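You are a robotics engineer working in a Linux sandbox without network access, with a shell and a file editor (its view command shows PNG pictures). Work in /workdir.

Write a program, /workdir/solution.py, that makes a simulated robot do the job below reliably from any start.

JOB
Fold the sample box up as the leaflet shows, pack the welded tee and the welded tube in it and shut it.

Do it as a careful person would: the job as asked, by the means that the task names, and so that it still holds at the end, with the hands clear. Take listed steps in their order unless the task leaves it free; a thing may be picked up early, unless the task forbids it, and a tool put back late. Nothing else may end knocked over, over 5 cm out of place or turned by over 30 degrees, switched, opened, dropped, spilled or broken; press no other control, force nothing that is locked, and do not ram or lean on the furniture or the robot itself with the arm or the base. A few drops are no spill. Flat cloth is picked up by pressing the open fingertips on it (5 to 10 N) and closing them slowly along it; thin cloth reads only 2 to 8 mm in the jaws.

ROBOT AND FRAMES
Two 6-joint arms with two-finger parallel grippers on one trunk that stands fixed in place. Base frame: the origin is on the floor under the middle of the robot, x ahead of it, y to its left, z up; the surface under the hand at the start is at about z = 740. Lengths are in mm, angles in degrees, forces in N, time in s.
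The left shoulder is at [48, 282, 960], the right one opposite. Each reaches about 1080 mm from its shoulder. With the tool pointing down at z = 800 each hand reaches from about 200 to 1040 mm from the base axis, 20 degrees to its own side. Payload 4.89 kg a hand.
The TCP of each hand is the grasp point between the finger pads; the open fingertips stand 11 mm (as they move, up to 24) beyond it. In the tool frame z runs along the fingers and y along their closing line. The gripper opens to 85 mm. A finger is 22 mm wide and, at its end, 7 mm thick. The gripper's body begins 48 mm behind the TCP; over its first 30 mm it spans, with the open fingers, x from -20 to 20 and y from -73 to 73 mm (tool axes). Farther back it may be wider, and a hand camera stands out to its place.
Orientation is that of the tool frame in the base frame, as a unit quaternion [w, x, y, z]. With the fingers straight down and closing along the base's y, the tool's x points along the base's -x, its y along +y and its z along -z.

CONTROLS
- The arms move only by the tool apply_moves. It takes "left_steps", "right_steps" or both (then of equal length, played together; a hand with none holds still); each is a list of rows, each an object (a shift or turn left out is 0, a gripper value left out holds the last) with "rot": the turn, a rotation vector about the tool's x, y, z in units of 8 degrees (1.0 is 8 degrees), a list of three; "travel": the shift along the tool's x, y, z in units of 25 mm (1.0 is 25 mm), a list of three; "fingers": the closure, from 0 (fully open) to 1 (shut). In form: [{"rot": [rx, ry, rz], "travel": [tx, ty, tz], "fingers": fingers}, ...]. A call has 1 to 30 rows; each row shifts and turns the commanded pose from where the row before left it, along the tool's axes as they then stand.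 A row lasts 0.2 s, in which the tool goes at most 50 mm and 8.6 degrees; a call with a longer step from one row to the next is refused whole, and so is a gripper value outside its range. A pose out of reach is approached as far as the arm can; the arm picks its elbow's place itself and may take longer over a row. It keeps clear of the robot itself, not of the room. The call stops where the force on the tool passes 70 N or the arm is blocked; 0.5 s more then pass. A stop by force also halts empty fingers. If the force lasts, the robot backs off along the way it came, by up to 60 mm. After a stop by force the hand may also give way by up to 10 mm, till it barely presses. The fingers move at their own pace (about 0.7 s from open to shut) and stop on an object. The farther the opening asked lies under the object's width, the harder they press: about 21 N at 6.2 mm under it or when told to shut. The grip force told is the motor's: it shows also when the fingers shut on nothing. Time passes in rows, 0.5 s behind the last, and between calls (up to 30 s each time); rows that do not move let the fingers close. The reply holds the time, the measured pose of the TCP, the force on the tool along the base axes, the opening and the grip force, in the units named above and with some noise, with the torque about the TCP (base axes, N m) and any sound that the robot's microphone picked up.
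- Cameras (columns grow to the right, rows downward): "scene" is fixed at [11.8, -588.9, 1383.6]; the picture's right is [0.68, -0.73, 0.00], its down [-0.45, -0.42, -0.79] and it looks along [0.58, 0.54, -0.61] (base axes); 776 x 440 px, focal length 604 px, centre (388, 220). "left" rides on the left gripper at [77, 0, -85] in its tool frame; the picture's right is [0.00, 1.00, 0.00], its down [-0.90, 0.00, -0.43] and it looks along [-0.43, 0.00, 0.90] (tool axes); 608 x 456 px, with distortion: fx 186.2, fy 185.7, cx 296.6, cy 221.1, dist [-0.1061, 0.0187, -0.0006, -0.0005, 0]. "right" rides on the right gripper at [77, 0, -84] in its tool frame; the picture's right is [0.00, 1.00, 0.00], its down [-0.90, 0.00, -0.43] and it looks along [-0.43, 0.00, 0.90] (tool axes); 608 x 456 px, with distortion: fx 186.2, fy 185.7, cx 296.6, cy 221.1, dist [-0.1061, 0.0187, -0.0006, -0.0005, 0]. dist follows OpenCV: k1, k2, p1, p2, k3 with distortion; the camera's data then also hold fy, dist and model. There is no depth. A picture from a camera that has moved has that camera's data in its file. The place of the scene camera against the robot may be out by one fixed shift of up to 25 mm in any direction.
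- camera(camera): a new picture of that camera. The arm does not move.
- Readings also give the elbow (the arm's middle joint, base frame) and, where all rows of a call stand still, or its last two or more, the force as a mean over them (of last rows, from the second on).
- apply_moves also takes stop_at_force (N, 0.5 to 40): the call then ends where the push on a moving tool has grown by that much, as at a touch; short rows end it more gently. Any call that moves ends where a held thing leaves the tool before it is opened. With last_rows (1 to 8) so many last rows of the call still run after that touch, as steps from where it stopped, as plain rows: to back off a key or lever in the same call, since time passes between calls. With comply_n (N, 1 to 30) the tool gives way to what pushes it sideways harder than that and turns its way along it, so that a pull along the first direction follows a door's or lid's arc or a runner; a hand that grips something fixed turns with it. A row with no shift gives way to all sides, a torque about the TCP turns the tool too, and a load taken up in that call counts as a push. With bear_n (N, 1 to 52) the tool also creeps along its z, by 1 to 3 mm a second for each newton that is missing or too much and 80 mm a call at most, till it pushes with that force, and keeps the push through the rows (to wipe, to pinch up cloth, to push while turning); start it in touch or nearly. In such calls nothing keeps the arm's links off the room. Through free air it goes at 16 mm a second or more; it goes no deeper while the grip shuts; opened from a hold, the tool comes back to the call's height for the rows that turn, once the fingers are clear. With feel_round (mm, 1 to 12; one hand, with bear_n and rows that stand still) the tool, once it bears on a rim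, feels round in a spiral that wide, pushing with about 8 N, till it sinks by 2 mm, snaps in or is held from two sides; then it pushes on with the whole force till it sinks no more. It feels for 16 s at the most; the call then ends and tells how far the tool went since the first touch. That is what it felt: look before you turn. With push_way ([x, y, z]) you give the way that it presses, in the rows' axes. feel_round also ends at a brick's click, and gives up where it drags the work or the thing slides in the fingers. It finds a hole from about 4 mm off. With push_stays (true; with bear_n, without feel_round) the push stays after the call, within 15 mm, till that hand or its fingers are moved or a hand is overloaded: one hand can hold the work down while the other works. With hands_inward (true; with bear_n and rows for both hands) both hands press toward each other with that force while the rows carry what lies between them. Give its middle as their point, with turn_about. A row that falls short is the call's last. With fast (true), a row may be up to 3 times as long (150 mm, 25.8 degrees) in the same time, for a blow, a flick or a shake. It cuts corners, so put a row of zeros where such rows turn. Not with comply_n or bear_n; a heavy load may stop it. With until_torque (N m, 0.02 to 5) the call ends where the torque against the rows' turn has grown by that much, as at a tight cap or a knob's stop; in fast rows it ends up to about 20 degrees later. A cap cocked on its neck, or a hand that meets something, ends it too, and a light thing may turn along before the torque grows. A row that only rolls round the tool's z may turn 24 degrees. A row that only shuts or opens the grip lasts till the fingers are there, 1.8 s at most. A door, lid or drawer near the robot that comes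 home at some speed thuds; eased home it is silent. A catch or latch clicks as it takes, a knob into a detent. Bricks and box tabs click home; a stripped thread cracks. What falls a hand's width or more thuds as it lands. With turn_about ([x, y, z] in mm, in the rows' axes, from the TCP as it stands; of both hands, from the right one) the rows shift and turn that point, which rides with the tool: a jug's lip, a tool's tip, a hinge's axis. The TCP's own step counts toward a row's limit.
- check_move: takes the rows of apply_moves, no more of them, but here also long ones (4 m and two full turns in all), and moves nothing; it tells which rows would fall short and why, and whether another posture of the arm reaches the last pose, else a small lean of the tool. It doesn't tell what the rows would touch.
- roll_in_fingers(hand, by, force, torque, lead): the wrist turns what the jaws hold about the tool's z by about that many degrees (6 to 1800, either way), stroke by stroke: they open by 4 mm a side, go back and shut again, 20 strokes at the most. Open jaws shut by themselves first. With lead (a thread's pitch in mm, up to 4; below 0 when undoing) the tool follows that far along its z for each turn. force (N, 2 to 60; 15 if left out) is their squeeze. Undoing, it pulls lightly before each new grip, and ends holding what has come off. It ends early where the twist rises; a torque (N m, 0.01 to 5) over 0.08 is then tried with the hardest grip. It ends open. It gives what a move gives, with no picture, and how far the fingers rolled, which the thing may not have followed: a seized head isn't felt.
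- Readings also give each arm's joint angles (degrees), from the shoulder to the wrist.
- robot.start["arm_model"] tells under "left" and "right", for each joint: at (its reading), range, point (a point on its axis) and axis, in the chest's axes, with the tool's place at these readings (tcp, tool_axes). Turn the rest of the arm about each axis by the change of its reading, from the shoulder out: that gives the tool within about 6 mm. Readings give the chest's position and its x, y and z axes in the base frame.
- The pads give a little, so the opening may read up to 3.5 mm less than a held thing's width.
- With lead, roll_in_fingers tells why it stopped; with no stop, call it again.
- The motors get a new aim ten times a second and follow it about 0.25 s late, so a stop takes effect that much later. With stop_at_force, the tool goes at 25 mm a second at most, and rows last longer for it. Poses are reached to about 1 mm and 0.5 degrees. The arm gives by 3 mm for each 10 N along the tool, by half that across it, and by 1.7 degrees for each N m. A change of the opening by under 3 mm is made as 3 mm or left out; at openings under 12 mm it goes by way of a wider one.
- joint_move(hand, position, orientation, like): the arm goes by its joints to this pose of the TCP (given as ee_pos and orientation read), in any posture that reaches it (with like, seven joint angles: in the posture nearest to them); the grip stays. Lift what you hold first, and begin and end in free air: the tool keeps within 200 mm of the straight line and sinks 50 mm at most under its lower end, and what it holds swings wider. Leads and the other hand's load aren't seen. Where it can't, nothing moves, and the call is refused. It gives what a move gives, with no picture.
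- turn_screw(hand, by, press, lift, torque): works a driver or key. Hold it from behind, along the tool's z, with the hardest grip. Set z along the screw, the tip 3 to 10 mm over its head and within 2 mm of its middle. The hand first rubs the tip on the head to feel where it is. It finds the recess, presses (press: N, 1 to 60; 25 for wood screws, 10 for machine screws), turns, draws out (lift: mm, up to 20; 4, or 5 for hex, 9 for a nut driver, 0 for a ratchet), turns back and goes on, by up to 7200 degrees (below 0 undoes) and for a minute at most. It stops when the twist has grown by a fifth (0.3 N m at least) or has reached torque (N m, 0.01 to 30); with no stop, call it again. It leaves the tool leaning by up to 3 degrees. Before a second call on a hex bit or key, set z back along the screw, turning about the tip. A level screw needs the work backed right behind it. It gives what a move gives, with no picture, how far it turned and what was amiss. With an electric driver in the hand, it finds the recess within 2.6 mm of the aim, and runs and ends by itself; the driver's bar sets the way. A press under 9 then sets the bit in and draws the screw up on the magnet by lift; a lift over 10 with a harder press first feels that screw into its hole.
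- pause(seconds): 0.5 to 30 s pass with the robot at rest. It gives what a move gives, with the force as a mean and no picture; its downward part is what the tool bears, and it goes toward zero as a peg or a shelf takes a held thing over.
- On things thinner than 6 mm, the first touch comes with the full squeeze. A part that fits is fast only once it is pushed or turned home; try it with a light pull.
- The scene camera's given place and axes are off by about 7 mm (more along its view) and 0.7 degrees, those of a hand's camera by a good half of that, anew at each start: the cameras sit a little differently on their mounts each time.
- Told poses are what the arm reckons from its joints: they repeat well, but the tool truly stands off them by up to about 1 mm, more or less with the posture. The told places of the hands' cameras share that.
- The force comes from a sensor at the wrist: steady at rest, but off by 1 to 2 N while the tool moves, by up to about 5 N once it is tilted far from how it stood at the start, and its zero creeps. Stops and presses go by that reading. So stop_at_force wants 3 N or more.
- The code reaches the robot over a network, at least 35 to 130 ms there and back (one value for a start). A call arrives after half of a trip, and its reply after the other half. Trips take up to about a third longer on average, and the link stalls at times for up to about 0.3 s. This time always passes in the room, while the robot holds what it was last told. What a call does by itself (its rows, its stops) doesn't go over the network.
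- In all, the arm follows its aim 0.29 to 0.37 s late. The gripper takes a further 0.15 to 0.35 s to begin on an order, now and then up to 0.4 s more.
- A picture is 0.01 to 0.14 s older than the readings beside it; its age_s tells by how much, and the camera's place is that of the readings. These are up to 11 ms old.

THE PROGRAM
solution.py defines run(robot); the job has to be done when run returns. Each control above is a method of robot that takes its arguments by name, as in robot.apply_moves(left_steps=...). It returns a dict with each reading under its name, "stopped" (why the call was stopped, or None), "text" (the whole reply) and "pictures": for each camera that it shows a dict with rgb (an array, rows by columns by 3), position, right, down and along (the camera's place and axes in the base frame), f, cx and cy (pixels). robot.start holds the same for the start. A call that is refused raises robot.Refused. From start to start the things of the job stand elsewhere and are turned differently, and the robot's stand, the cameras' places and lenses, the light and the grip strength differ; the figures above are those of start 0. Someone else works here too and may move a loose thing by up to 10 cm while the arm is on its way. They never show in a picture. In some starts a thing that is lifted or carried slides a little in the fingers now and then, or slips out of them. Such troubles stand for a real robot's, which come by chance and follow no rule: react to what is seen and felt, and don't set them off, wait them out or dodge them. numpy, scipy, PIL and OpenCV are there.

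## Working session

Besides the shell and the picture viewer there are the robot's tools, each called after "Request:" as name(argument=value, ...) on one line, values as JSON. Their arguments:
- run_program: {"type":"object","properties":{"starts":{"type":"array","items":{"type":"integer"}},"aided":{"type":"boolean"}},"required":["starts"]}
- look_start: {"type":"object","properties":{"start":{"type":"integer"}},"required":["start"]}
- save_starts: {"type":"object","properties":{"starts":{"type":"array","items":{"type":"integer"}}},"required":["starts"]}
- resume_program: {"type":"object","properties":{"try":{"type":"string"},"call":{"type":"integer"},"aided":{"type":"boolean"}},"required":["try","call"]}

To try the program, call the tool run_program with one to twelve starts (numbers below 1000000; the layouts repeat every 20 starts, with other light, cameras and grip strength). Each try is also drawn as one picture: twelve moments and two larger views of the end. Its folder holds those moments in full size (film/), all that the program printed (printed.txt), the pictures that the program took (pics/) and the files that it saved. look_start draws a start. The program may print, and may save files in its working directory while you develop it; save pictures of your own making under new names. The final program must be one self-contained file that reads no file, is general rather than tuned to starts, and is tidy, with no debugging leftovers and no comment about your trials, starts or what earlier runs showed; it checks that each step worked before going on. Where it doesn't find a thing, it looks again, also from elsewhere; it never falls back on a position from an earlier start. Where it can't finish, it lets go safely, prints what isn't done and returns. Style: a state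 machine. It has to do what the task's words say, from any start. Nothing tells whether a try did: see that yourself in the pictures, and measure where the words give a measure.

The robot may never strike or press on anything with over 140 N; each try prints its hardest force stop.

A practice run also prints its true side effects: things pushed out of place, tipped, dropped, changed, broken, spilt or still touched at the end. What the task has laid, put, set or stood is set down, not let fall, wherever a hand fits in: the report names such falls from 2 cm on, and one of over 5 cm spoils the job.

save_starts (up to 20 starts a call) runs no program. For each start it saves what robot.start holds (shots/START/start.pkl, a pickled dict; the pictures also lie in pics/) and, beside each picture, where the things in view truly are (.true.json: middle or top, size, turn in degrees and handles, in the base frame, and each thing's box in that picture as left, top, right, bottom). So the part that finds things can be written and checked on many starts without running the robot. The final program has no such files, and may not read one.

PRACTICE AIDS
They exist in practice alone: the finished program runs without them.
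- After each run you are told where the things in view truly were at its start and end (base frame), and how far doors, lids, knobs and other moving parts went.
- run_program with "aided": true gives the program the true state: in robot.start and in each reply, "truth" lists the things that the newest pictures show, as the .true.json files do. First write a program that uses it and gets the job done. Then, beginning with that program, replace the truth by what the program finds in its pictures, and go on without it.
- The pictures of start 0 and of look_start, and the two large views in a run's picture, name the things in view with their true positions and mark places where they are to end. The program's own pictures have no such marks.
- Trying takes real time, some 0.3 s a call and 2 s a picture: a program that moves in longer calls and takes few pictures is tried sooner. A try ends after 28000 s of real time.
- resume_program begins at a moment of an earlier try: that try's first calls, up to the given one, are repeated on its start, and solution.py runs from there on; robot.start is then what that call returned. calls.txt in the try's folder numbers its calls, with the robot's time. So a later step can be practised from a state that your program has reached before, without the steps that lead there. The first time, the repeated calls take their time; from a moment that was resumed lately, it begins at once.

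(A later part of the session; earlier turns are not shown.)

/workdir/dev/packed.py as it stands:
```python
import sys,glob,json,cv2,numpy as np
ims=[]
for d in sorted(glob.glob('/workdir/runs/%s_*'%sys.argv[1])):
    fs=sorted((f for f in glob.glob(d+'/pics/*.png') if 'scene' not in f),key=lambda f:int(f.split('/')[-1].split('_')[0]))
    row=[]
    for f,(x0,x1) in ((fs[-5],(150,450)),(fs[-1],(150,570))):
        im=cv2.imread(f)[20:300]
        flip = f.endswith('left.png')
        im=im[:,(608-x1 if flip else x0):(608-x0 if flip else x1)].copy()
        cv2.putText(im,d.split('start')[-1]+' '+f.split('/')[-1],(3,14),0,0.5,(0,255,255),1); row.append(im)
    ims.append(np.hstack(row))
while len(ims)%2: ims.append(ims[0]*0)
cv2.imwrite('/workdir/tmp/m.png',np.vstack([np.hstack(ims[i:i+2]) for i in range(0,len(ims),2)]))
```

Request:
run_program(starts=[710,711,712,713,714,715,716,717,718,719])

```text
start 710: the program ran to its end; ended at 1131 s after 445 calls; force stops 0; side effects: none; picture: runs/097_start710/film.png
truly, at the start (base frame, mm): sample box middle [431.0, -48.0, 741.0], turned 10.0 degrees; welded tee middle [561.0, -343.0, 750.0], turned -175.0 degrees; sample box inside top [431.0, -46.0, 743.0], turned 10.0 degrees; welded tube middle [441.0, 414.0, 750.0], turned 70.0 degrees; sample box inner wall middle [460.0, -207.0, 741.0], turned to -0.0 degrees (shut 90.0, open 0.0); sample box wall top middle [455.0, -180.0, 741.0], turned to -0.0 degrees (shut 90.0, open 0.0); sample box right front ear middle [564.0, -133.0, 741.0], turned to -0.0 degrees (shut 90.0, open 0.0); sample box front wall middle [450.0, -152.0, 741.0], turned to -0.0 degrees (shut 90.0, open 0.0); sample box right side middle [545.0, -27.0, 741.0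], turned to 0.0 degrees (shut 90.0, open 0.0); leaflet middle [753.0, 26.0, 873.0], turned -96.0 degrees; sample box left front ear middle [336.0, -174.0, 741.0], turned to -0.0 degrees (shut 90.0, open 0.0); sample box right lid wing middle [497.0, 178.0, 741.0], turned to 0.0 degrees (shut 90.0, open 0.0); sample box left side middle [317.0, -69.0, 741.0], turned to -0.0 degrees (shut 90.0, open 0.0); sample box right back ear middle [526.0, 77.0, 741.0], turned to 0.0 degrees (shut 90.0, open 0.0); sample box back wall middle [412.0, 57.0, 741.0], turned to -0.0 degrees (shut 90.0, open 0.0); sample box left back ear middle [298.0, 35.0, 741.0], turned to 0.0 degrees (shut 90.0, open 0.0)
truly, at the end (base frame, mm): sample box inside top [476.0, -29.0, 743.0], turned 0.0 degrees; sample box wall top middle [476.0, -109.0, 791.0], turned to 88.4 degrees (shut 90.0, open 0.0); sample box front wall middle [476.0, -112.0, 766.0], turned to 89.4 degrees (shut 90.0, open 0.0); sample box inner wall middle [476.0, -105.0, 767.0], turned to 90.7 degrees (shut 90.0, open 0.0); sample box lid flap middle [476.0, -101.0, 766.0], turned to 85.8 degrees (shut 90.0, open 0.0); sample box lid middle [476.0, -23.0, 789.0], turned to 93.9 degrees (shut 90.0, open 0.0); sample box right side middle [568.0, -31.0, 766.0], turned to 90.1 degrees (shut 90.0, open 0.0); sample box left lid wing middle [393.0, -26.0, 770.0], turned to 102.6 degrees (shut 90.0, open 0.0); sample box left side middle [384.0, -30.0, 766.0], turned to 89.5 degrees (shut 90.0, open 0.0); sample box back wall middle [476.0, 52.0, 766.0], turned to 87.6 degrees (shut 90.0, open 0.0); leaflet middle [753.0, 26.0, 873.0], turned -96.0 degrees
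truly, parts that move: sample box inner wall turns from 90 (shut) to 0 (open) degrees: -0 at the start, -6 to 109.1 on the way, 90.7 at the end; sample box wall top turns from 90 (shut) to 0 (open) degrees: -0 at the start, -0 to 98.8 on the way, 88.4 at the end; sample box right front ear turns from 90 (shut) to 0 (open) degrees: -0 at the start, -67.9 to 156.8 on the way, 89.6 at the end; sample box front wall turns from 90 (shut) to 0 (open) degrees: -0 at the start, -0.2 to 90.8 on the way, 89.4 at the end; sample box right side turns from 90 (shut) to 0 (open) degrees: 0 at the start, 0 to 157.5 on the way, 90.1 at the end; sample box left front ear turns from 90 (shut) to 0 (open) degrees: -0 at the start, -70.9 to 157.7 on the way, 89.6 at the end; sample box right lid wing turns from 90 (shut) to 0 (open) degrees: 0 at the start, 0 to 172 on the way, 102.5 at the end; sample box left side turns from 90 (shut) to 0 (open) degrees: -0 at the start, -0 to 158.4 on the way, 89.5 at the end
The box is folded, packed and shut.

start 711: the program ran to its end; ended at 1182 s after 488 calls; force stops 0; side effects: none; picture: runs/097_start711/film.png
truly, at the start (base frame, mm): sample box middle [557.0, 40.0, 741.0], turned -13.0 degrees; welded tee middle [535.0, -240.0, 750.0], turned -29.0 degrees; sample box inside top [558.0, 42.0, 743.0], turned -13.0 degrees; welded tube middle [792.0, 351.0, 750.0], turned -170.0 degrees; sample box lid middle [603.0, 243.0, 741.0], turned to 0.0 degrees (shut 90.0, open 0.0); sample box lid flap middle [624.0, 337.0, 741.0], turned to 0.0 degrees (shut 90.0, open 0.0); sample box right lid wing middle [707.0, 223.0, 741.0], turned to 0.0 degrees (shut 90.0, open 0.0); sample box back wall middle [580.0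, 144.0, 741.0], turned to -0.0 degrees (shut 90.0, open 0.0); sample box left lid wing middle [500.0, 269.0, 741.0], turned to 0.0 degrees (shut 90.0, open 0.0); sample box right back ear middle [694.0, 118.0, 741.0], turned to 0.0 degrees (shut 90.0, open 0.0); sample box left back ear middle [467.0, 169.0, 741.0], turned to 0.0 degrees (shut 90.0, open 0.0); sample box right front ear middle [647.0, -90.0, 741.0], turned to -0.0 degrees (shut 90.0, open 0.0); sample box inner wall middle [522.0, -117.0, 741.0], turned to 0.0 degrees (shut 90.0, open 0.0); sample box right side middle [671.0, 15.0, 741.0], turned to 0.0 degrees (shut 90.0, open 0.0); sample box left side middle [444.0, 66.0, 741.0], turned to 0.0 degrees (shut 90.0, open 0.0); leaflet middle [870.0, -19.0, 873.0], turned -94.0 degrees
truly, at the end (base frame, mm): sample box inside top [577.0, 7.0, 743.0], turned -1.0 degrees; sample box wall top middle [575.0, -74.0, 791.0], turned to 88.9 degrees (shut 90.0, open 0.0); sample box front wall middle [575.0, -77.0, 766.0], turned to 89.4 degrees (shut 90.0, open 0.0); sample box inner wall middle [575.0, -70.0, 767.0], turned to 90.3 degrees (shut 90.0, open 0.0); sample box lid flap middle [576.0, -65.0, 766.0], turned to 85.8 degrees (shut 90.0, open 0.0); sample box lid middle [577.0, 12.0, 789.0], turned to 93.9 degrees (shut 90.0, open 0.0); sample box right side middle [669.0, 3.0, 766.0], turned to 89.5 degrees (shut 90.0, open 0.0); sample box left lid wing middle [494.0, 11.0, 770.0], turned to 102.5 degrees (shut 90.0, open 0.0); sample box left side middle [486.0, 7.0, 766.0], turned to 89.5 degrees (shut 90.0, open 0.0); sample box back wall middle [579.0, 87.0, 766.0], turned to 87.6 degrees (shut 90.0, open 0.0); leaflet middle [870.0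, -19.0, 873.0], turned -94.0 degrees
truly, parts that move: sample box lid turns from 90 (shut) to 0 (open) degrees: 0 at the start, -0.3 to 93.9 on the way, 93.9 at the end; sample box lid flap turns from 90 (shut) to 0 (open) degrees: 0 at the start, -4 to 99.4 on the way, 85.8 at the end; sample box right lid wing turns from 90 (shut) to 0 (open) degrees: 0 at the start, 0 to 172 on the way, 102.6 at the end; sample box back wall turns from 90 (shut) to 0 (open) degrees: -0 at the start, -0 to 90.5 on the way, 87.6 at the end; sample box left lid wing turns from 90 (shut) to 0 (open) degrees: 0 at the start, 0 to 172 on the way, 102.5 at the end; sample box right back ear turns from 90 (shut) to 0 (open) degrees: 0 at the start, -62.7 to 157.6 on the way, 89.4 at the end; sample box left back ear turns from 90 (shut) to 0 (open) degrees: 0 at the start, -68.2 to 156 on the way, 89.3 at the end; sample box right front ear turns from 90 (shut) to 0 (open) degrees: -0 at the start, -62.7 to 159.2 on the way, 89.6 at the end
Could not stand the front wall up: the inner panel did not come off the table.
The box is folded, packed and shut.

start 712: the program ran to its end; ended at 1136 s after 463 calls; force stops 0; side effects: none; picture: runs/097_start712/film.png
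truly, at the start (base frame, mm): sample box middle [526.0, 20.0, 741.0], turned -11.0 degrees; welded tee middle [722.0, -265.0, 750.0], turned -47.0 degrees; sample box inside top [527.0, 21.0, 743.0], turned -11.0 degrees; welded tube middle [486.0, 440.0, 750.0], turned -65.0 degrees; sample box lid middle [566.0, 223.0, 741.0], turned to 0.0 degrees (shut 90.0, open 0.0); sample box left lid wing middle [463.0, 246.0, 741.0], turned to 0.0 degrees (shut 90.0, open 0.0); sample box lid flap middle [585.0, 318.0, 741.0], turned to 0.0 degrees (shut 90.0, open 0.0); sample box back wall middle [547.0, 124.0, 741.0], turned to -0.0 degrees (shut 90.0, open 0.0); sample box right lid wing middle [671.0, 206.0, 741.0], turned to 0.0 degrees (shut 90.0, open 0.0); sample box right front ear middle [620.0, -108.0, 741.0], turned to -0.0 degrees (shut 90.0, open 0.0); sample box inner wall middle [495.0, -139.0, 741.0], turned to 0.0 degrees (shut 90.0, open 0.0); sample box left back ear middle [433.0, 146.0, 741.0], turned to 0.0 degrees (shut 90.0, open 0.0); sample box wall top middle [501.0, -112.0, 741.0], turned to -0.0 degrees (shut 90.0, open 0.0); sample box front wall middle [506.0, -85.0, 741.0], turned to -0.0 degrees (shut 90.0, open 0.0); sample box right back ear middle [661.0, 101.0, 741.0], turned to 0.0 degrees (shut 90.0, open 0.0); sample box left side middle [412.0, 42.0, 741.0], turned to 0.0 degrees (shut 90.0, open 0.0)
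truly, at the end (base frame, mm): sample box inside top [524.0, 9.0, 743.0], turned -2.0 degrees; sample box wall top middle [521.0, -71.0, 791.0], turned to 87.4 degrees (shut 90.0, open 0.0); sample box front wall middle [521.0, -75.0, 766.0], turned to 89.4 degrees (shut 90.0, open 0.0); sample box inner wall middle [521.0, -67.0, 767.0], turned to 91.7 degrees (shut 90.0, open 0.0); sample box lid flap middle [521.0, -63.0, 767.0], turned to 85.9 degrees (shut 90.0, open 0.0); sample box lid middle [524.0, 14.0, 789.0], turned to 93.9 degrees (shut 90.0, open 0.0); sample box right side middle [615.0, 4.0, 766.0], turned to 89.5 degrees (shut 90.0, open 0.0); sample box left lid wing middle [441.0, 14.0, 770.0], turned to 102.5 degrees (shut 90.0, open 0.0); sample box left side middle [432.0, 10.0, 766.0], turned to 89.5 degrees (shut 90.0, open 0.0); sample box back wall middle [527.0, 90.0, 766.0], turned to 87.6 degrees (shut 90.0, open 0.0); leaflet middle [816.0, 38.0, 873.0], turned -93.0 degrees; yellow plug middle [543.0, 626.0, 748.0], turned -90.0 degrees
truly, parts that move: sample box lid turns from 90 (shut) to 0 (open) degrees: 0 at the start, -0.3 to 93.9 on the way, 93.9 at the end; sample box left lid wing turns from 90 (shut) to 0 (open) degrees: 0 at the start, -0.3 to 172 on the way, 102.5 at the end; sample box lid flap turns from 90 (shut) to 0 (open) degrees: 0 at the start, -2.2 to 98.7 on the way, 85.9 at the end; sample box back wall turns from 90 (shut) to 0 (open) degrees: -0 at the start, -0 to 90.5 on the way, 87.6 at the end; sample box right lid wing turns from 90 (shut) to 0 (open) degrees: 0 at the start, -0.1 to 172 on the way, 102.4 at the end; sample box right front ear turns from 90 (shut) to 0 (open) degrees: -0 at the start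, -67.7 to 157.1 on the way, 89.6 at the end; sample box inner wall turns from 90 (shut) to 0 (open) degrees: 0 at the start, -5.3 to 110 on the way, 91.7 at the end; sample box left back ear turns from 90 (shut) to 0 (open) degrees: 0 at the start, -70.5 to 158.9 on the way, 89.3 at the end
Could not stand the side walls up: the side panel did not come off the table.
The box is folded, packed and shut.

start 713: the program ran to its end; ended at 1172 s after 487 calls; force stops 0; side effects: none; picture: runs/097_start713/film.png
truly, at the start (base frame, mm): sample box middle [442.0, -124.0, 741.0], turned 21.0 degrees; welded tee middle [348.0, -379.0, 750.0], turned 144.0 degrees; sample box inside top [441.0, -123.0, 743.0], turned 21.0 degrees; welded tube middle [345.0, 311.0, 750.0], turned -29.0 degrees; sample box inner wall middle [501.0, -275.0, 741.0], turned to 0.0 degrees (shut 90.0, open 0.0); leaflet middle [716.0, -145.0, 873.0], turned -87.0 degrees; sample box wall top middle [491.0, -249.0, 741.0], turned to -0.0 degrees (shut 90.0, open 0.0); sample box right lid wing middle [464.0, 110.0, 741.0], turned to 0.0 degrees (shut 90.0, open 0.0); sample box front wall middle [481.0, -223.0, 741.0], turned to -0.0 degrees (shut 90.0, open 0.0); sample box right front ear middle [589.0, -182.0, 741.0], turned to -0.0 degrees (shut 90.0, open 0.0); sample box right back ear middle [512.0, 16.0, 741.0], turned to 0.0 degrees (shut 90.0, open 0.0); sample box left front ear middle [373.0, -267.0, 741.0], turned to -0.0 degrees (shut 90.0, open 0.0); sample box right side middle [550.0, -82.0, 741.0], turned to 0.0 degrees (shut 90.0, open 0.0); sample box lid middle [367.0, 69.0, 741.0], turned to 0.0 degrees (shut 90.0, open 0.0); sample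 box lid flap middle [332.0, 159.0, 741.0], turned to 0.0 degrees (shut 90.0, open 0.0); sample box back wall middle [403.0, -25.0, 741.0], turned to -0.0 degrees (shut 90.0, open 0.0)
truly, at the end (base frame, mm): sample box inside top [424.0, -34.0, 743.0], turned -1.0 degrees; sample box wall top middle [423.0, -114.0, 791.0], turned to 89.0 degrees (shut 90.0, open 0.0); sample box front wall middle [422.0, -118.0, 766.0], turned to 89.4 degrees (shut 90.0, open 0.0); sample box inner wall middle [423.0, -111.0, 767.0], turned to 90.2 degrees (shut 90.0, open 0.0); sample box lid flap middle [423.0, -106.0, 766.0], turned to 85.8 degrees (shut 90.0, open 0.0); sample box lid middle [424.0, -29.0, 788.0], turned to 93.9 degrees (shut 90.0, open 0.0); sample box right side middle [516.0, -38.0, 766.0], turned to 89.5 degrees (shut 90.0, open 0.0); sample box left lid wing middle [341.0, -30.0, 770.0], turned to 102.7 degrees (shut 90.0, open 0.0); sample box left side middle [332.0, -34.0, 766.0], turned to 89.6 degrees (shut 90.0, open 0.0); leaflet middle [716.0, -145.0, 873.0], turned -87.0 degrees; sample box back wall middle [426.0, 47.0, 766.0], turned to 87.6 degrees (shut 90.0, open 0.0); yellow plug middle [443.0, 577.0, 748.0], turned -90.0 degrees
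truly, parts that move: sample box inner wall turns from 90 (shut) to 0 (open) degrees: 0 at the start, -5.9 to 109.6 on the way, 90.2 at the end; sample box wall top turns from 90 (shut) to 0 (open) degrees: -0 at the start, -0 to 98.8 on the way, 89 at the end; sample box right lid wing turns from 90 (shut) to 0 (open) degrees: 0 at the start, 0 to 172 on the way, 102.7 at the end; sample box front wall turns from 90 (shut) to 0 (open) degrees: -0 at the start, -0.2 to 90.8 on the way, 89.4 at the end; sample box right front ear turns from 90 (shut) to 0 (open) degrees: -0 at the start, -68.2 to 155.6 on the way, 89.6 at the end; sample box right back ear turns from 90 (shut) to 0 (open) degrees: 0 at the start, -68.1 to 158.9 on the way, 89.4 at the end; sample box left front ear turns from 90 (shut) to 0 (open) degrees: -0 at the start, -69.9 to 158.1 on the way, 89.6 at the end; sample box right side turns from 90 (shut) to 0 (open) degrees: 0 at the start, 0 to 157.6 on the way, 89.5 at the end
The box is folded, packed and shut.

start 714: the program ran to its end; ended at 1205 s after 481 calls; force stops 0; side effects: none; picture: runs/097_start714/film.png
truly, at the start (base frame, mm): sample box middle [598.0, -42.0, 741.0], turned 161.0 degrees; welded tee middle [597.0, -433.0, 750.0], turned 0.0 degrees; sample box inside top [597.0, -44.0, 743.0], turned 161.0 degrees; welded tube middle [607.0, 268.0, 750.0], turned 127.0 degrees; sample box left lid wing middle [631.0, -276.0, 741.0], turned to 0.0 degrees (shut 90.0, open 0.0); sample box lid middle [532.0, -239.0, 741.0], turned to 0.0 degrees (shut 90.0, open 0.0); sample box right front ear middle [522.0, 97.0, 741.0], turned to -0.0 degrees (shut 90.0, open 0.0); sample box left back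 ear middle [674.0, -180.0, 741.0], turned to 0.0 degrees (shut 90.0, open 0.0); sample box lid flap middle [501.0, -330.0, 741.0], turned to 0.0 degrees (shut 90.0, open 0.0); sample box back wall middle [564.0, -143.0, 741.0], turned to -0.0 degrees (shut 90.0, open 0.0); sample box inner wall middle [650.0, 111.0, 741.0], turned to 0.0 degrees (shut 90.0, open 0.0); sample box wall top middle [641.0, 85.0, 741.0], turned to -0.0 degrees (shut 90.0, open 0.0); sample box front wall middle [632.0, 58.0, 741.0], turned to -0.0 degrees (shut 90.0, open 0.0); sample box right side middle [488.0, -5.0, 741.0], turned to 0.0 degrees (shut 90.0, open 0.0); sample box right lid wing middle [430.0, -208.0, 741.0], turned to 0.0 degrees (shut 90.0, open 0.0); sample box left side middle [708.0, -79.0, 741.0], turned to 0.0 degrees (shut 90.0, open 0.0)
truly, at the end (base frame, mm): sample box inside top [577.0, -2.0, 743.0], turned 178.0 degrees; sample box wall top middle [580.0, 78.0, 791.0], turned to 88.4 degrees (shut 90.0, open 0.0); sample box front wall middle [580.0, 81.0, 766.0], turned to 89.4 degrees (shut 90.0, open 0.0); sample box inner wall middle [579.0, 74.0, 767.0], turned to 90.8 degrees (shut 90.0, open 0.0); sample box lid flap middle [579.0, 70.0, 767.0], turned to 85.9 degrees (shut 90.0, open 0.0); sample box lid middle [577.0, -8.0, 789.0], turned to 93.8 degrees (shut 90.0, open 0.0); sample box left side middle [668.0, -4.0, 766.0], turned to 89.5 degrees (shut 90.0, open 0.0); sample box right lid wing middle [494.0, -2.0, 770.0], turned to 102.4 degrees (shut 90.0, open 0.0); sample box right side middle [485.0, 3.0, 766.0], turned to 89.5 degrees (shut 90.0, open 0.0); sample box back wall middle [574.0, -83.0, 766.0], turned to 87.6 degrees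 (shut 90.0, open 0.0); leaflet middle [880.0, -72.0, 873.0], turned -91.0 degrees
truly, parts that move: sample box left lid wing turns from 90 (shut) to 0 (open) degrees: 0 at the start, 0 to 172 on the way, 102.6 at the end; sample box lid turns from 90 (shut) to 0 (open) degrees: 0 at the start, -0.3 to 93.8 on the way, 93.8 at the end; sample box right front ear turns from 90 (shut) to 0 (open) degrees: -0 at the start, -71.5 to 158.7 on the way, 89.6 at the end; sample box left back ear turns from 90 (shut) to 0 (open) degrees: 0 at the start, -68 to 158.6 on the way, 89.4 at the end; sample box lid flap turns from 90 (shut) to 0 (open) degrees: 0 at the start, -3.3 to 97.8 on the way, 85.9 at the end; sample box back wall turns from 90 (shut) to 0 (open) degrees: -0 at the start, -0 to 90.1 on the way, 87.6 at the end; sample box inner wall turns from 90 (shut) to 0 (open) degrees: 0 at the start, -3 to 108.4 on the way, 90.8 at the end; sample box wall top turns from 90 (shut) to 0 (open) degrees: -0 at the start, -0 to 98.4 on the way, 88.4 at the end
Could not shut the lid: the lid does not stay down.
Could not shut the lid: the lid does not stay down.
The box is folded, packed and shut.

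start 715: the program ran to its end; ended at 1166 s after 467 calls; force stops 0; side effects: none; picture: runs/097_start715/film.png
truly, at the start (base frame, mm): sample box middle [520.0, -108.0, 741.0], turned 24.0 degrees; welded tee middle [597.0, -392.0, 750.0], turned 9.0 degrees; sample box inside top [519.0, -107.0, 743.0], turned 24.0 degrees; welded tube middle [564.0, 231.0, 750.0], turned -28.0 degrees; sample box right lid wing middle [531.0, 127.0, 741.0], turned to 0.0 degrees (shut 90.0, open 0.0); sample box right back ear middle [583.0, 35.0, 741.0], turned to 0.0 degrees (shut 90.0, open 0.0); sample box lid middle [436.0, 81.0, 741.0], turned to -0.0 degrees (shut 90.0, open 0.0); sample box back wall middle [477.0, -11.0, 741.0], turned to -0.0 degrees (shut 90.0, open 0.0); sample box lid flap middle [397.0, 169.0, 741.0], turned to 0.0 degrees (shut 90.0, open 0.0); sample box right side middle [626.0, -61.0, 741.0], turned to 0.0 degrees (shut 90.0, open 0.0); sample box left lid wing middle [338.0, 41.0, 741.0], turned to 0.0 degrees (shut 90.0, open 0.0); sample box inner wall middle [585.0, -256.0, 741.0], turned to -0.0 degrees (shut 90.0, open 0.0); sample box left back ear middle [371.0, -59.0, 741.0], turned to 0.0 degrees (shut 90.0, open 0.0); sample box wall top middle [574.0, -231.0, 741.0], turned to -0.0 degrees (shut 90.0, open 0.0); leaflet middle [824.0, -71.0, 873.0], turned -91.0 degrees; sample box front wall middle [563.0, -206.0, 741.0], turned to -0.0 degrees (shut 90.0, open 0.0)
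truly, at the end (base frame, mm): sample box inside top [523.0, -30.0, 743.0], turned -1.0 degrees; sample box wall top middle [522.0, -110.0, 790.0], turned to 91.1 degrees (shut 90.0, open 0.0); sample box front wall middle [522.0, -114.0, 766.0], turned to 89.4 degrees (shut 90.0, open 0.0); sample box inner wall middle [522.0, -106.0, 766.0], turned to 88.1 degrees (shut 90.0, open 0.0); sample box lid flap middle [522.0, -102.0, 766.0], turned to 85.8 degrees (shut 90.0, open 0.0); sample box lid middle [523.0, -25.0, 788.0], turned to 93.9 degrees (shut 90.0, open 0.0); sample box right side middle [615.0, -33.0, 766.0], turned to 89.5 degrees (shut 90.0, open 0.0); sample box left lid wing middle [440.0, -26.0, 770.0], turned to 102.6 degrees (shut 90.0, open 0.0); sample box left side middle [431.0, -30.0, 766.0], turned to 89.5 degrees (shut 90.0, open 0.0); sample box back wall middle [524.0, 51.0, 766.0], turned to 87.6 degrees (shut 90.0, open 0.0); leaflet middle [824.0, -71.0, 873.0], turned -91.0 degrees; yellow plug middle [543.0, 526.0, 748.0], turned -90.0 degrees
truly, parts that move: sample box right lid wing turns from 90 (shut) to 0 (open) degrees: 0 at the start, 0 to 172 on the way, 102.6 at the end; sample box right back ear turns from 90 (shut) to 0 (open) degrees: 0 at the start, -68 to 157 on the way, 89.4 at the end; sample box lid turns from 90 (shut) to 0 (open) degrees: -0 at the start, -0.3 to 93.9 on the way, 93.9 at the end; sample box back wall turns from 90 (shut) to 0 (open) degrees: -0 at the start, -0 to 90.5 on the way, 87.6 at the end; sample box lid flap turns from 90 (shut) to 0 (open) degrees: 0 at the start, -7.7 to 98.6 on the way, 85.8 at the end; sample box right side turns from 90 (shut) to 0 (open) degrees: 0 at the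 start, 0 to 157.5 on the way, 89.5 at the end; sample box left lid wing turns from 90 (shut) to 0 (open) degrees: 0 at the start, -0.5 to 172 on the way, 102.6 at the end; sample box inner wall turns from 90 (shut) to 0 (open) degrees: -0 at the start, -5.8 to 109 on the way, 88.1 at the end
The box is folded, packed and shut.

start 716: the program ran to its end; ended at 1093 s after 448 calls; force stops 0; side effects: none; picture: runs/097_start716/film.png
truly, at the start (base frame, mm): sample box middle [426.0, 16.0, 741.0], turned 9.0 degrees; welded tee middle [423.0, -209.0, 750.0], turned 172.0 degrees; sample box inside top [425.0, 18.0, 743.0], turned 9.0 degrees; welded tube middle [478.0, 397.0, 750.0], turned -27.0 degrees; leaflet middle [711.0, 12.0, 873.0], turned -86.0 degrees; sample box right front ear middle [557.0, -72.0, 741.0], turned to -0.0 degrees (shut 90.0, open 0.0); sample box inner wall middle [451.0, -143.0, 741.0], turned to 0.0 degrees (shut 90.0, open 0.0); sample box wall top middle [447.0, -116.0, 741.0], turned to -0.0 degrees (shut 90.0, open 0.0); sample box right lid wing middle [497.0, 241.0, 741.0], turned to 0.0 degrees (shut 90.0, open 0.0); sample box front wall middle [442.0, -89.0, 741.0], turned to -0.0 degrees (shut 90.0, open 0.0); sample box right side middle [540.0, 34.0, 741.0], turned to 0.0 degrees (shut 90.0, open 0.0); sample box right back ear middle [524.0, 139.0, 741.0], turned to 0.0 degrees (shut 90.0, open 0.0); sample box lid middle [393.0, 221.0, 741.0], turned to 0.0 degrees (shut 90.0, open 0.0); sample box lid flap middle [378.0, 316.0, 741.0], turned to 0.0 degrees (shut 90.0, open 0.0); sample box left front ear middle [328.0, -108.0, 741.0], turned to -0.0 degrees (shut 90.0, open 0.0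); sample box back wall middle [409.0, 121.0, 741.0], turned to -0.0 degrees (shut 90.0, open 0.0)
truly, at the end (base frame, mm): sample box inside top [423.0, 3.0, 743.0], turned 1.0 degrees; sample box wall top middle [424.0, -77.0, 791.0], turned to 90.5 degrees (shut 90.0, open 0.0); sample box front wall middle [424.0, -81.0, 766.0], turned to 89.4 degrees (shut 90.0, open 0.0); sample box inner wall middle [424.0, -74.0, 766.0], turned to 88.7 degrees (shut 90.0, open 0.0); sample box lid flap middle [424.0, -69.0, 767.0], turned to 86.0 degrees (shut 90.0, open 0.0); sample box lid middle [423.0, 8.0, 789.0], turned to 93.7 degrees (shut 90.0, open 0.0); sample box right lid wing middle [506.0, 6.0, 770.0], turned to 102.6 degrees (shut 90.0, open 0.0); sample box right side middle [515.0, 2.0, 766.0], turned to 89.5 degrees (shut 90.0, open 0.0); sample box left lid wing middle [340.0, 4.0, 770.0], turned to 102.6 degrees (shut 90.0, open 0.0); sample box left side middle [331.0, 0.0, 766.0], turned to 89.5 degrees (shut 90.0, open 0.0); sample box back wall middle [422.0, 84.0, 766.0], turned to 87.6 degrees (shut 90.0, open 0.0); leaflet middle [711.0, 12.0, 873.0], turned -86.0 degrees
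truly, parts that move: sample box right front ear turns from 90 (shut) to 0 (open) degrees: -0 at the start, -68.1 to 158.4 on the way, 89.6 at the end; sample box inner wall turns from 90 (shut) to 0 (open) degrees: 0 at the start, -5.1 to 109.3 on the way, 88.7 at the end; sample box wall top turns from 90 (shut) to 0 (open) degrees: -0 at the start, -0 to 98.5 on the way, 90.5 at the end; sample box right lid wing turns from 90 (shut) to 0 (open) degrees: 0 at the start, 0 to 172 on the way, 102.6 at the end; sample box front wall turns from 90 (shut) to 0 (open) degrees: -0 at the start, -0.2 to 90.8 on the way, 89.4 at the end; sample box right side turns from 90 (shut) to 0 (open) degrees: 0 at the start, 0 to 157.5 on the way, 89.5 at the end; sample box right back ear turns from 90 (shut) to 0 (open) degrees: 0 at the start, -68 to 157.9 on the way, 89.4 at the end; sample box lid turns from 90 (shut) to 0 (open) degrees: 0 at the start, -0.3 to 93.7 on the way, 93.7 at the end
The box is folded, packed and shut.

start 717: the program ran to its end; ended at 1148 s after 455 calls; force stops 0; side effects: none; picture: runs/097_start717/film.png
truly, at the start (base frame, mm): sample box middle [468.0, -58.0, 741.0], turned -13.0 degrees; welded tee middle [469.0, -381.0, 750.0], turned -105.0 degrees; sample box inside top [468.0, -56.0, 743.0], turned -13.0 degrees; welded tube middle [552.0, 345.0, 750.0], turned -148.0 degrees; sample box right front ear middle [557.0, -189.0, 741.0], turned to -0.0 degrees (shut 90.0, open 0.0); sample box lid flap middle [536.0, 238.0, 741.0], turned to 0.0 degrees (shut 90.0, open 0.0); sample box right side middle [581.0, -84.0, 741.0], turned to 0.0 degrees (shut 90.0, open 0.0); sample box right lid wing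 middle [619.0, 123.0, 741.0], turned to 0.0 degrees (shut 90.0, open 0.0); sample box inner wall middle [432.0, -215.0, 741.0], turned to 0.0 degrees (shut 90.0, open 0.0); sample box wall top middle [438.0, -188.0, 741.0], turned to -0.0 degrees (shut 90.0, open 0.0); sample box front wall middle [444.0, -161.0, 741.0], turned to -0.0 degrees (shut 90.0, open 0.0); leaflet middle [768.0, -8.0, 873.0], turned -93.0 degrees; sample box lid middle [515.0, 144.0, 741.0], turned to 0.0 degrees (shut 90.0, open 0.0); sample box right back ear middle [605.0, 19.0, 741.0], turned to 0.0 degrees (shut 90.0, open 0.0); sample box left lid wing middle [412.0, 171.0, 741.0], turned to 0.0 degrees (shut 90.0, open 0.0); sample box back wall middle [492.0, 46.0, 741.0], turned to -0.0 degrees (shut 90.0, open 0.0)
truly, at the end (base frame, mm): sample box inside top [479.0, -41.0, 743.0], turned -2.0 degrees; sample box wall top middle [476.0, -122.0, 790.0], turned to 90.6 degrees (shut 90.0, open 0.0); sample box front wall middle [476.0, -125.0, 766.0], turned to 89.4 degrees (shut 90.0, open 0.0); sample box inner wall middle [476.0, -118.0, 766.0], turned to 88.5 degrees (shut 90.0, open 0.0); sample box lid flap middle [476.0, -113.0, 767.0], turned to 85.9 degrees (shut 90.0, open 0.0); sample box lid middle [479.0, -36.0, 789.0], turned to 93.8 degrees (shut 90.0, open 0.0); sample box right side middle [570.0, -46.0, 766.0], turned to 89.5 degrees (shut 90.0, open 0.0); sample box left lid wing middle [396.0, -36.0, 770.0], turned to 102.5 degrees (shut 90.0, open 0.0); sample box left side middle [387.0, -40.0, 766.0], turned to 89.5 degrees (shut 90.0, open 0.0); sample box back wall middle [481.0, 40.0, 766.0], turned to 87.6 degrees (shut 90.0, open 0.0); leaflet middle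 [768.0, -8.0, 873.0], turned -93.0 degrees; yellow plug middle [493.0, 576.0, 748.0], turned -90.0 degrees
truly, parts that move: sample box right front ear turns from 90 (shut) to 0 (open) degrees: -0 at the start, -68.1 to 157.2 on the way, 89.6 at the end; sample box lid flap turns from 90 (shut) to 0 (open) degrees: 0 at the start, -3.1 to 98.9 on the way, 85.9 at the end; sample box right side turns from 90 (shut) to 0 (open) degrees: 0 at the start, 0 to 157.5 on the way, 89.5 at the end; sample box right lid wing turns from 90 (shut) to 0 (open) degrees: 0 at the start, 0 to 172 on the way, 102.4 at the end; sample box inner wall turns from 90 (shut) to 0 (open) degrees: 0 at the start, -3.8 to 110.4 on the way, 88.5 at the end; sample box wall top turns from 90 (shut) to 0 (open) degrees: -0 at the start, -0 to 98.3 on the way, 90.6 at the end; sample box front wall turns from 90 (shut) to 0 (open) degrees: -0 at the start, -0.2 to 90.7 on the way, 89.4 at the end; sample box lid turns from 90 (shut) to 0 (open) degrees: 0 at the start, -0.3 to 93.8 on the way, 93.8 at the end
Could not stand the side walls up: the side panel did not come off the table.
The box is folded, packed and shut.

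start 718: the program ran to its end; ended at 1117 s after 445 calls; force stops 0; side effects: none; picture: runs/097_start718/film.png
truly, at the start (base frame, mm): sample box middle [394.0, 18.0, 741.0], turned 17.0 degrees; welded tee middle [628.0, -315.0, 750.0], turned -76.0 degrees; sample box inside top [394.0, 20.0, 743.0], turned 17.0 degrees; welded tube middle [455.0, 382.0, 750.0], turned -95.0 degrees; sample box right front ear middle [536.0, -52.0, 741.0], turned to -0.0 degrees (shut 90.0, open 0.0); sample box inner wall middle [440.0, -137.0, 741.0], turned to -0.0 degrees (shut 90.0, open 0.0); sample box wall top middle [433.0, -110.0, 741.0], turned to -0.0 degrees (shut 90.0, open 0.0); sample box front wall middle [425.0, -84.0, 741.0], turned to -0.0 degrees (shut 90.0, open 0.0); leaflet middle [707.0, 61.0, 873.0], turned -88.0 degrees; sample box right side middle [506.0, 51.0, 741.0], turned to 0.0 degrees (shut 90.0, open 0.0); sample box left front ear middle [314.0, -118.0, 741.0], turned to -0.0 degrees (shut 90.0, open 0.0); sample box right lid wing middle [436.0, 250.0, 741.0], turned to 0.0 degrees (shut 90.0, open 0.0); sample box right back ear middle [475.0, 153.0, 741.0], turned to 0.0 degrees (shut 90.0, open 0.0); sample box left side middle [283.0, -15.0, 741.0], turned to 0.0 degrees (shut 90.0, open 0.0)
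truly, at the end (base frame, mm): sample box inside top [426.0, 3.0, 743.0], turned 0.0 degrees; sample box wall top middle [426.0, -77.0, 791.0], turned to 88.8 degrees (shut 90.0, open 0.0); sample box front wall middle [426.0, -80.0, 766.0], turned to 89.4 degrees (shut 90.0, open 0.0); sample box inner wall middle [426.0, -73.0, 767.0], turned to 90.4 degrees (shut 90.0, open 0.0); sample box lid flap middle [426.0, -69.0, 766.0], turned to 85.8 degrees (shut 90.0, open 0.0); sample box lid middle [426.0, 9.0, 788.0], turned to 93.9 degrees (shut 90.0, open 0.0); sample box right lid wing middle [509.0, 7.0, 770.0], turned to 102.5 degrees (shut 90.0, open 0.0); sample box right side middle [517.0, 2.0, 766.0], turned to 89.5 degrees (shut 90.0, open 0.0); sample box left lid wing middle [343.0, 5.0, 770.0], turned to 102.5 degrees (shut 90.0, open 0.0); sample box left side middle [334.0, 1.0, 766.0], turned to 89.5 degrees (shut 90.0, open 0.0); sample box back wall middle [425.0, 84.0, 766.0], turned to 87.6 degrees (shut 90.0, open 0.0); leaflet middle [707.0, 61.0, 873.0], turned -88.0 degrees
truly, parts that move: sample box right front ear turns from 90 (shut) to 0 (open) degrees: -0 at the start, -67 to 156.9 on the way, 89.6 at the end; sample box inner wall turns from 90 (shut) to 0 (open) degrees: -0 at the start, -1.7 to 110.4 on the way, 90.4 at the end; sample box wall top turns from 90 (shut) to 0 (open) degrees: -0 at the start, -0 to 98.1 on the way, 88.8 at the end; sample box front wall turns from 90 (shut) to 0 (open) degrees: -0 at the start, -0.2 to 91 on the way, 89.4 at the end; sample box right side turns from 90 (shut) to 0 (open) degrees: 0 at the start, 0 to 157.2 on the way, 89.5 at the end; sample box left front ear turns from 90 (shut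) to 0 (open) degrees: -0 at the start, -68.3 to 157.3 on the way, 89.6 at the end; sample box right lid wing turns from 90 (shut) to 0 (open) degrees: 0 at the start, -0.1 to 172 on the way, 102.5 at the end; sample box right back ear turns from 90 (shut) to 0 (open) degrees: 0 at the start, -67 to 156.9 on the way, 89.4 at the end
The box is folded, packed and shut.

start 719: the program ran to its end; ended at 1178 s after 470 calls; force stops 0; side effects: none; picture: runs/097_start719/film.png
truly, at the start (base frame, mm): sample box middle [428.0, 109.0, 741.0], turned 22.0 degrees; welded tee middle [576.0, -271.0, 750.0], turned 50.0 degrees; sample box inside top [428.0, 111.0, 743.0], turned 22.0 degrees; welded tube middle [515.0, 446.0, 750.0], turned -58.0 degrees; sample box inner wall middle [489.0, -41.0, 741.0], turned to -0.0 degrees (shut 90.0, open 0.0); sample box wall top middle [478.0, -15.0, 741.0], turned to -0.0 degrees (shut 90.0, open 0.0); sample box front wall middle [468.0, 11.0, 741.0], turned to -0.0 degrees (shut 90.0, open 0.0); sample box right front ear middle [576.0, 53.0, 741.0], turned to -0.0 degrees (shut 90.0, open 0.0); sample box left front ear middle [361.0, -34.0, 741.0], turned to -0.0 degrees (shut 90.0, open 0.0); leaflet middle [710.0, 145.0, 873.0], turned -91.0 degrees; sample box right side middle [536.0, 153.0, 741.0], turned to 0.0 degrees (shut 90.0, open 0.0); sample box left side middle [321.0, 66.0, 741.0], turned to 0.0 degrees (shut 90.0, open 0.0); sample box right lid wing middle [448.0, 344.0, 741.0], turned to 0.0 degrees (shut 90.0, open 0.0); sample box right back ear middle [497.0, 251.0, 741.0], turned to 0.0 degrees (shut 90.0, open 0.0); sample box back wall middle [389.0, 208.0, 741.0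], turned to -0.0 degrees (shut 90.0, open 0.0); sample box lid middle [351.0, 302.0, 741.0], turned to -0.0 degrees (shut 90.0, open 0.0)
truly, at the end (base frame, mm): sample box inside top [423.0, 2.0, 743.0], turned 0.0 degrees; sample box wall top middle [424.0, -78.0, 791.0], turned to 88.9 degrees (shut 90.0, open 0.0); sample box front wall middle [424.0, -81.0, 766.0], turned to 89.4 degrees (shut 90.0, open 0.0); sample box inner wall middle [424.0, -74.0, 767.0], turned to 90.3 degrees (shut 90.0, open 0.0); sample box lid flap middle [424.0, -70.0, 767.0], turned to 85.9 degrees (shut 90.0, open 0.0); sample box lid middle [423.0, 8.0, 789.0], turned to 93.8 degrees (shut 90.0, open 0.0); sample box right lid wing middle [506.0, 5.0, 770.0], turned to 102.7 degrees (shut 90.0, open 0.0); sample box right side middle [515.0, 1.0, 766.0], turned to 89.5 degrees (shut 90.0, open 0.0); sample box left lid wing middle [340.0, 4.0, 770.0], turned to 102.6 degrees (shut 90.0, open 0.0); sample box left side middle [332.0, 0.0, 766.0], turned to 89.5 degrees (shut 90.0, open 0.0); sample box back wall middle [423.0, 83.0, 766.0], turned to 87.6 degrees (shut 90.0, open 0.0); leaflet middle [710.0, 145.0, 873.0], turned -91.0 degrees
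truly, parts that move: sample box inner wall turns from 90 (shut) to 0 (open) degrees: -0 at the start, -5.4 to 108.7 on the way, 90.3 at the end; sample box wall top turns from 90 (shut) to 0 (open) degrees: -0 at the start, -0 to 99 on the way, 88.9 at the end; sample box front wall turns from 90 (shut) to 0 (open) degrees: -0 at the start, -0.2 to 90.7 on the way, 89.4 at the end; sample box right front ear turns from 90 (shut) to 0 (open) degrees: -0 at the start, -68 to 156.8 on the way, 89.6 at the end; sample box left front ear turns from 90 (shut) to 0 (open) degrees: -0 at the start, -68.5 to 155.3 on the way, 89.6 at the end; sample box right side turns from 90 (shut) to 0 (open) degrees: 0 at the start, 0 to 157.5 on the way, 89.5 at the end; sample box left side turns from 90 (shut) to 0 (open) degrees: 0 at the start, 0 to 157.7 on the way, 89.5 at the end; sample box right lid wing turns from 90 (shut) to 0 (open) degrees: 0 at the start, 0 to 172 on the way, 102.7 at the end
The box is folded, packed and shut.
```

```bash
cd /workdir && md5sum solution.py tmp/final_097.py && python3 dev/packed.py 097 && ls tries | tail -5; wc -l solution.py
```

```text
fe4c1fb7886bd4e9446bbada5a510036  solution.py
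fe4c1fb7886bd4e9446bbada5a510036  tmp/final_097.py
1465 solution.pyls: cannot access 'tries': No such file or directory
```

View /workdir/tmp/m.png

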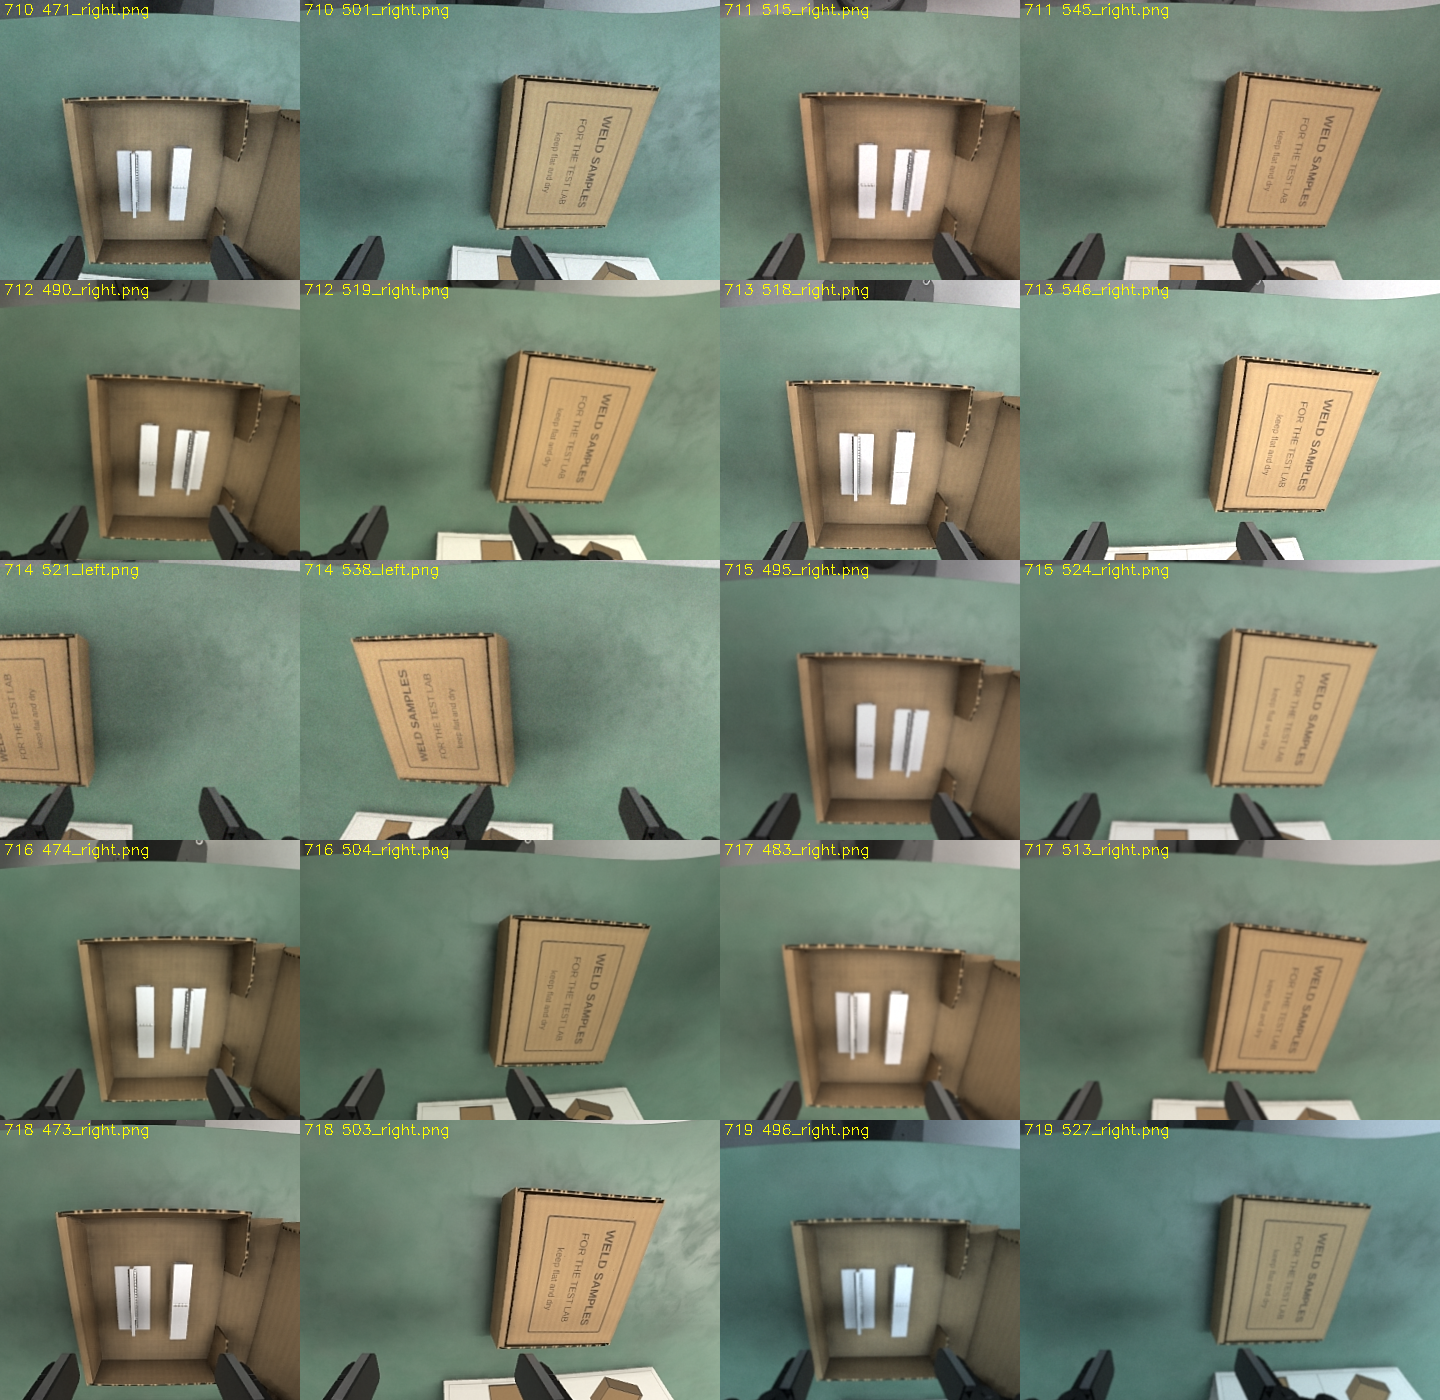

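```bash
cd /workdir && cat dev/packed.py; ls -d */ ; ls -d runs/097* 2>/dev/null | head; 
```

```text
import sys,glob,json,cv2,numpy as np
ims=[]
for d in sorted(glob.glob('/workdir/runs/%s_*'%sys.argv[1])):
    fs=sorted((f for f in glob.glob(d+'/pics/*.png') if 'scene' not in f),key=lambda f:int(f.split('/')[-1].split('_')[0]))
    row=[]
    for f,(x0,x1) in ((fs[-5],(150,450)),(fs[-1],(150,570))):
        im=cv2.imread(f)[20:300]
        flip = f.endswith('left.png')
        im=im[:,(608-x1 if flip else x0):(608-x0 if flip else x1)].copy()
        cv2.putText(im,d.split('start')[-1]+' '+f.split('/')[-1],(3,14),0,0.5,(0,255,255),1); row.append(im)
    ims.append(np.hstack(row))
while len(ims)%2: ims.append(ims[0]*0)
cv2.imwrite('/workdir/tmp/m.png',np.vstack([np.hstack(ims[i:i+2]) for i in range(0,len(ims),2)]))
__pycache__/
dev/
pics/
runs/
shots/
src/
start0/
tmp/
runs/097_start710
runs/097_start711
runs/097_start712
runs/097_start713
runs/097_start714
runs/097_start715
runs/097_start716
runs/097_start717
runs/097_start718
runs/097_start719
```

```bash
cd /workdir && ls runs/097_start714/pics | grep png | sort -n | tail -12; cat runs/097_start714/printed.txt; python3 - <<'E'
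import glob,cv2,numpy as np
fs=sorted((f for f in glob.glob('/workdir/runs/097_start714/pics/*.png') if 'scene' not in f),key=lambda f:int(f.split('/')[-1].split('_')[0]))[-12:]
ims=[]
for f in fs:
    im=cv2.resize(cv2.imread(f),None,fx=.65,fy=.65); cv2.putText(im,f.split('/')[-1],(3,14),0,0.5,(0,255,255),1); ims.append(im)
cv2.imwrite('/workdir/tmp/m.png',np.vstack([np.hstack(ims[i:i+4]) for i in range(0,12,4)]))
E
```

```text
474_right.png
475_left.png
502_right.png
503_left.png
512_right.png
513_left.png
520_right.png
521_left.png
530_right.png
531_left.png
537_right.png
538_left.png
Could not shut the lid: the lid does not stay down.
Could not shut the lid: the lid does not stay down.
The box is folded, packed and shut.
```

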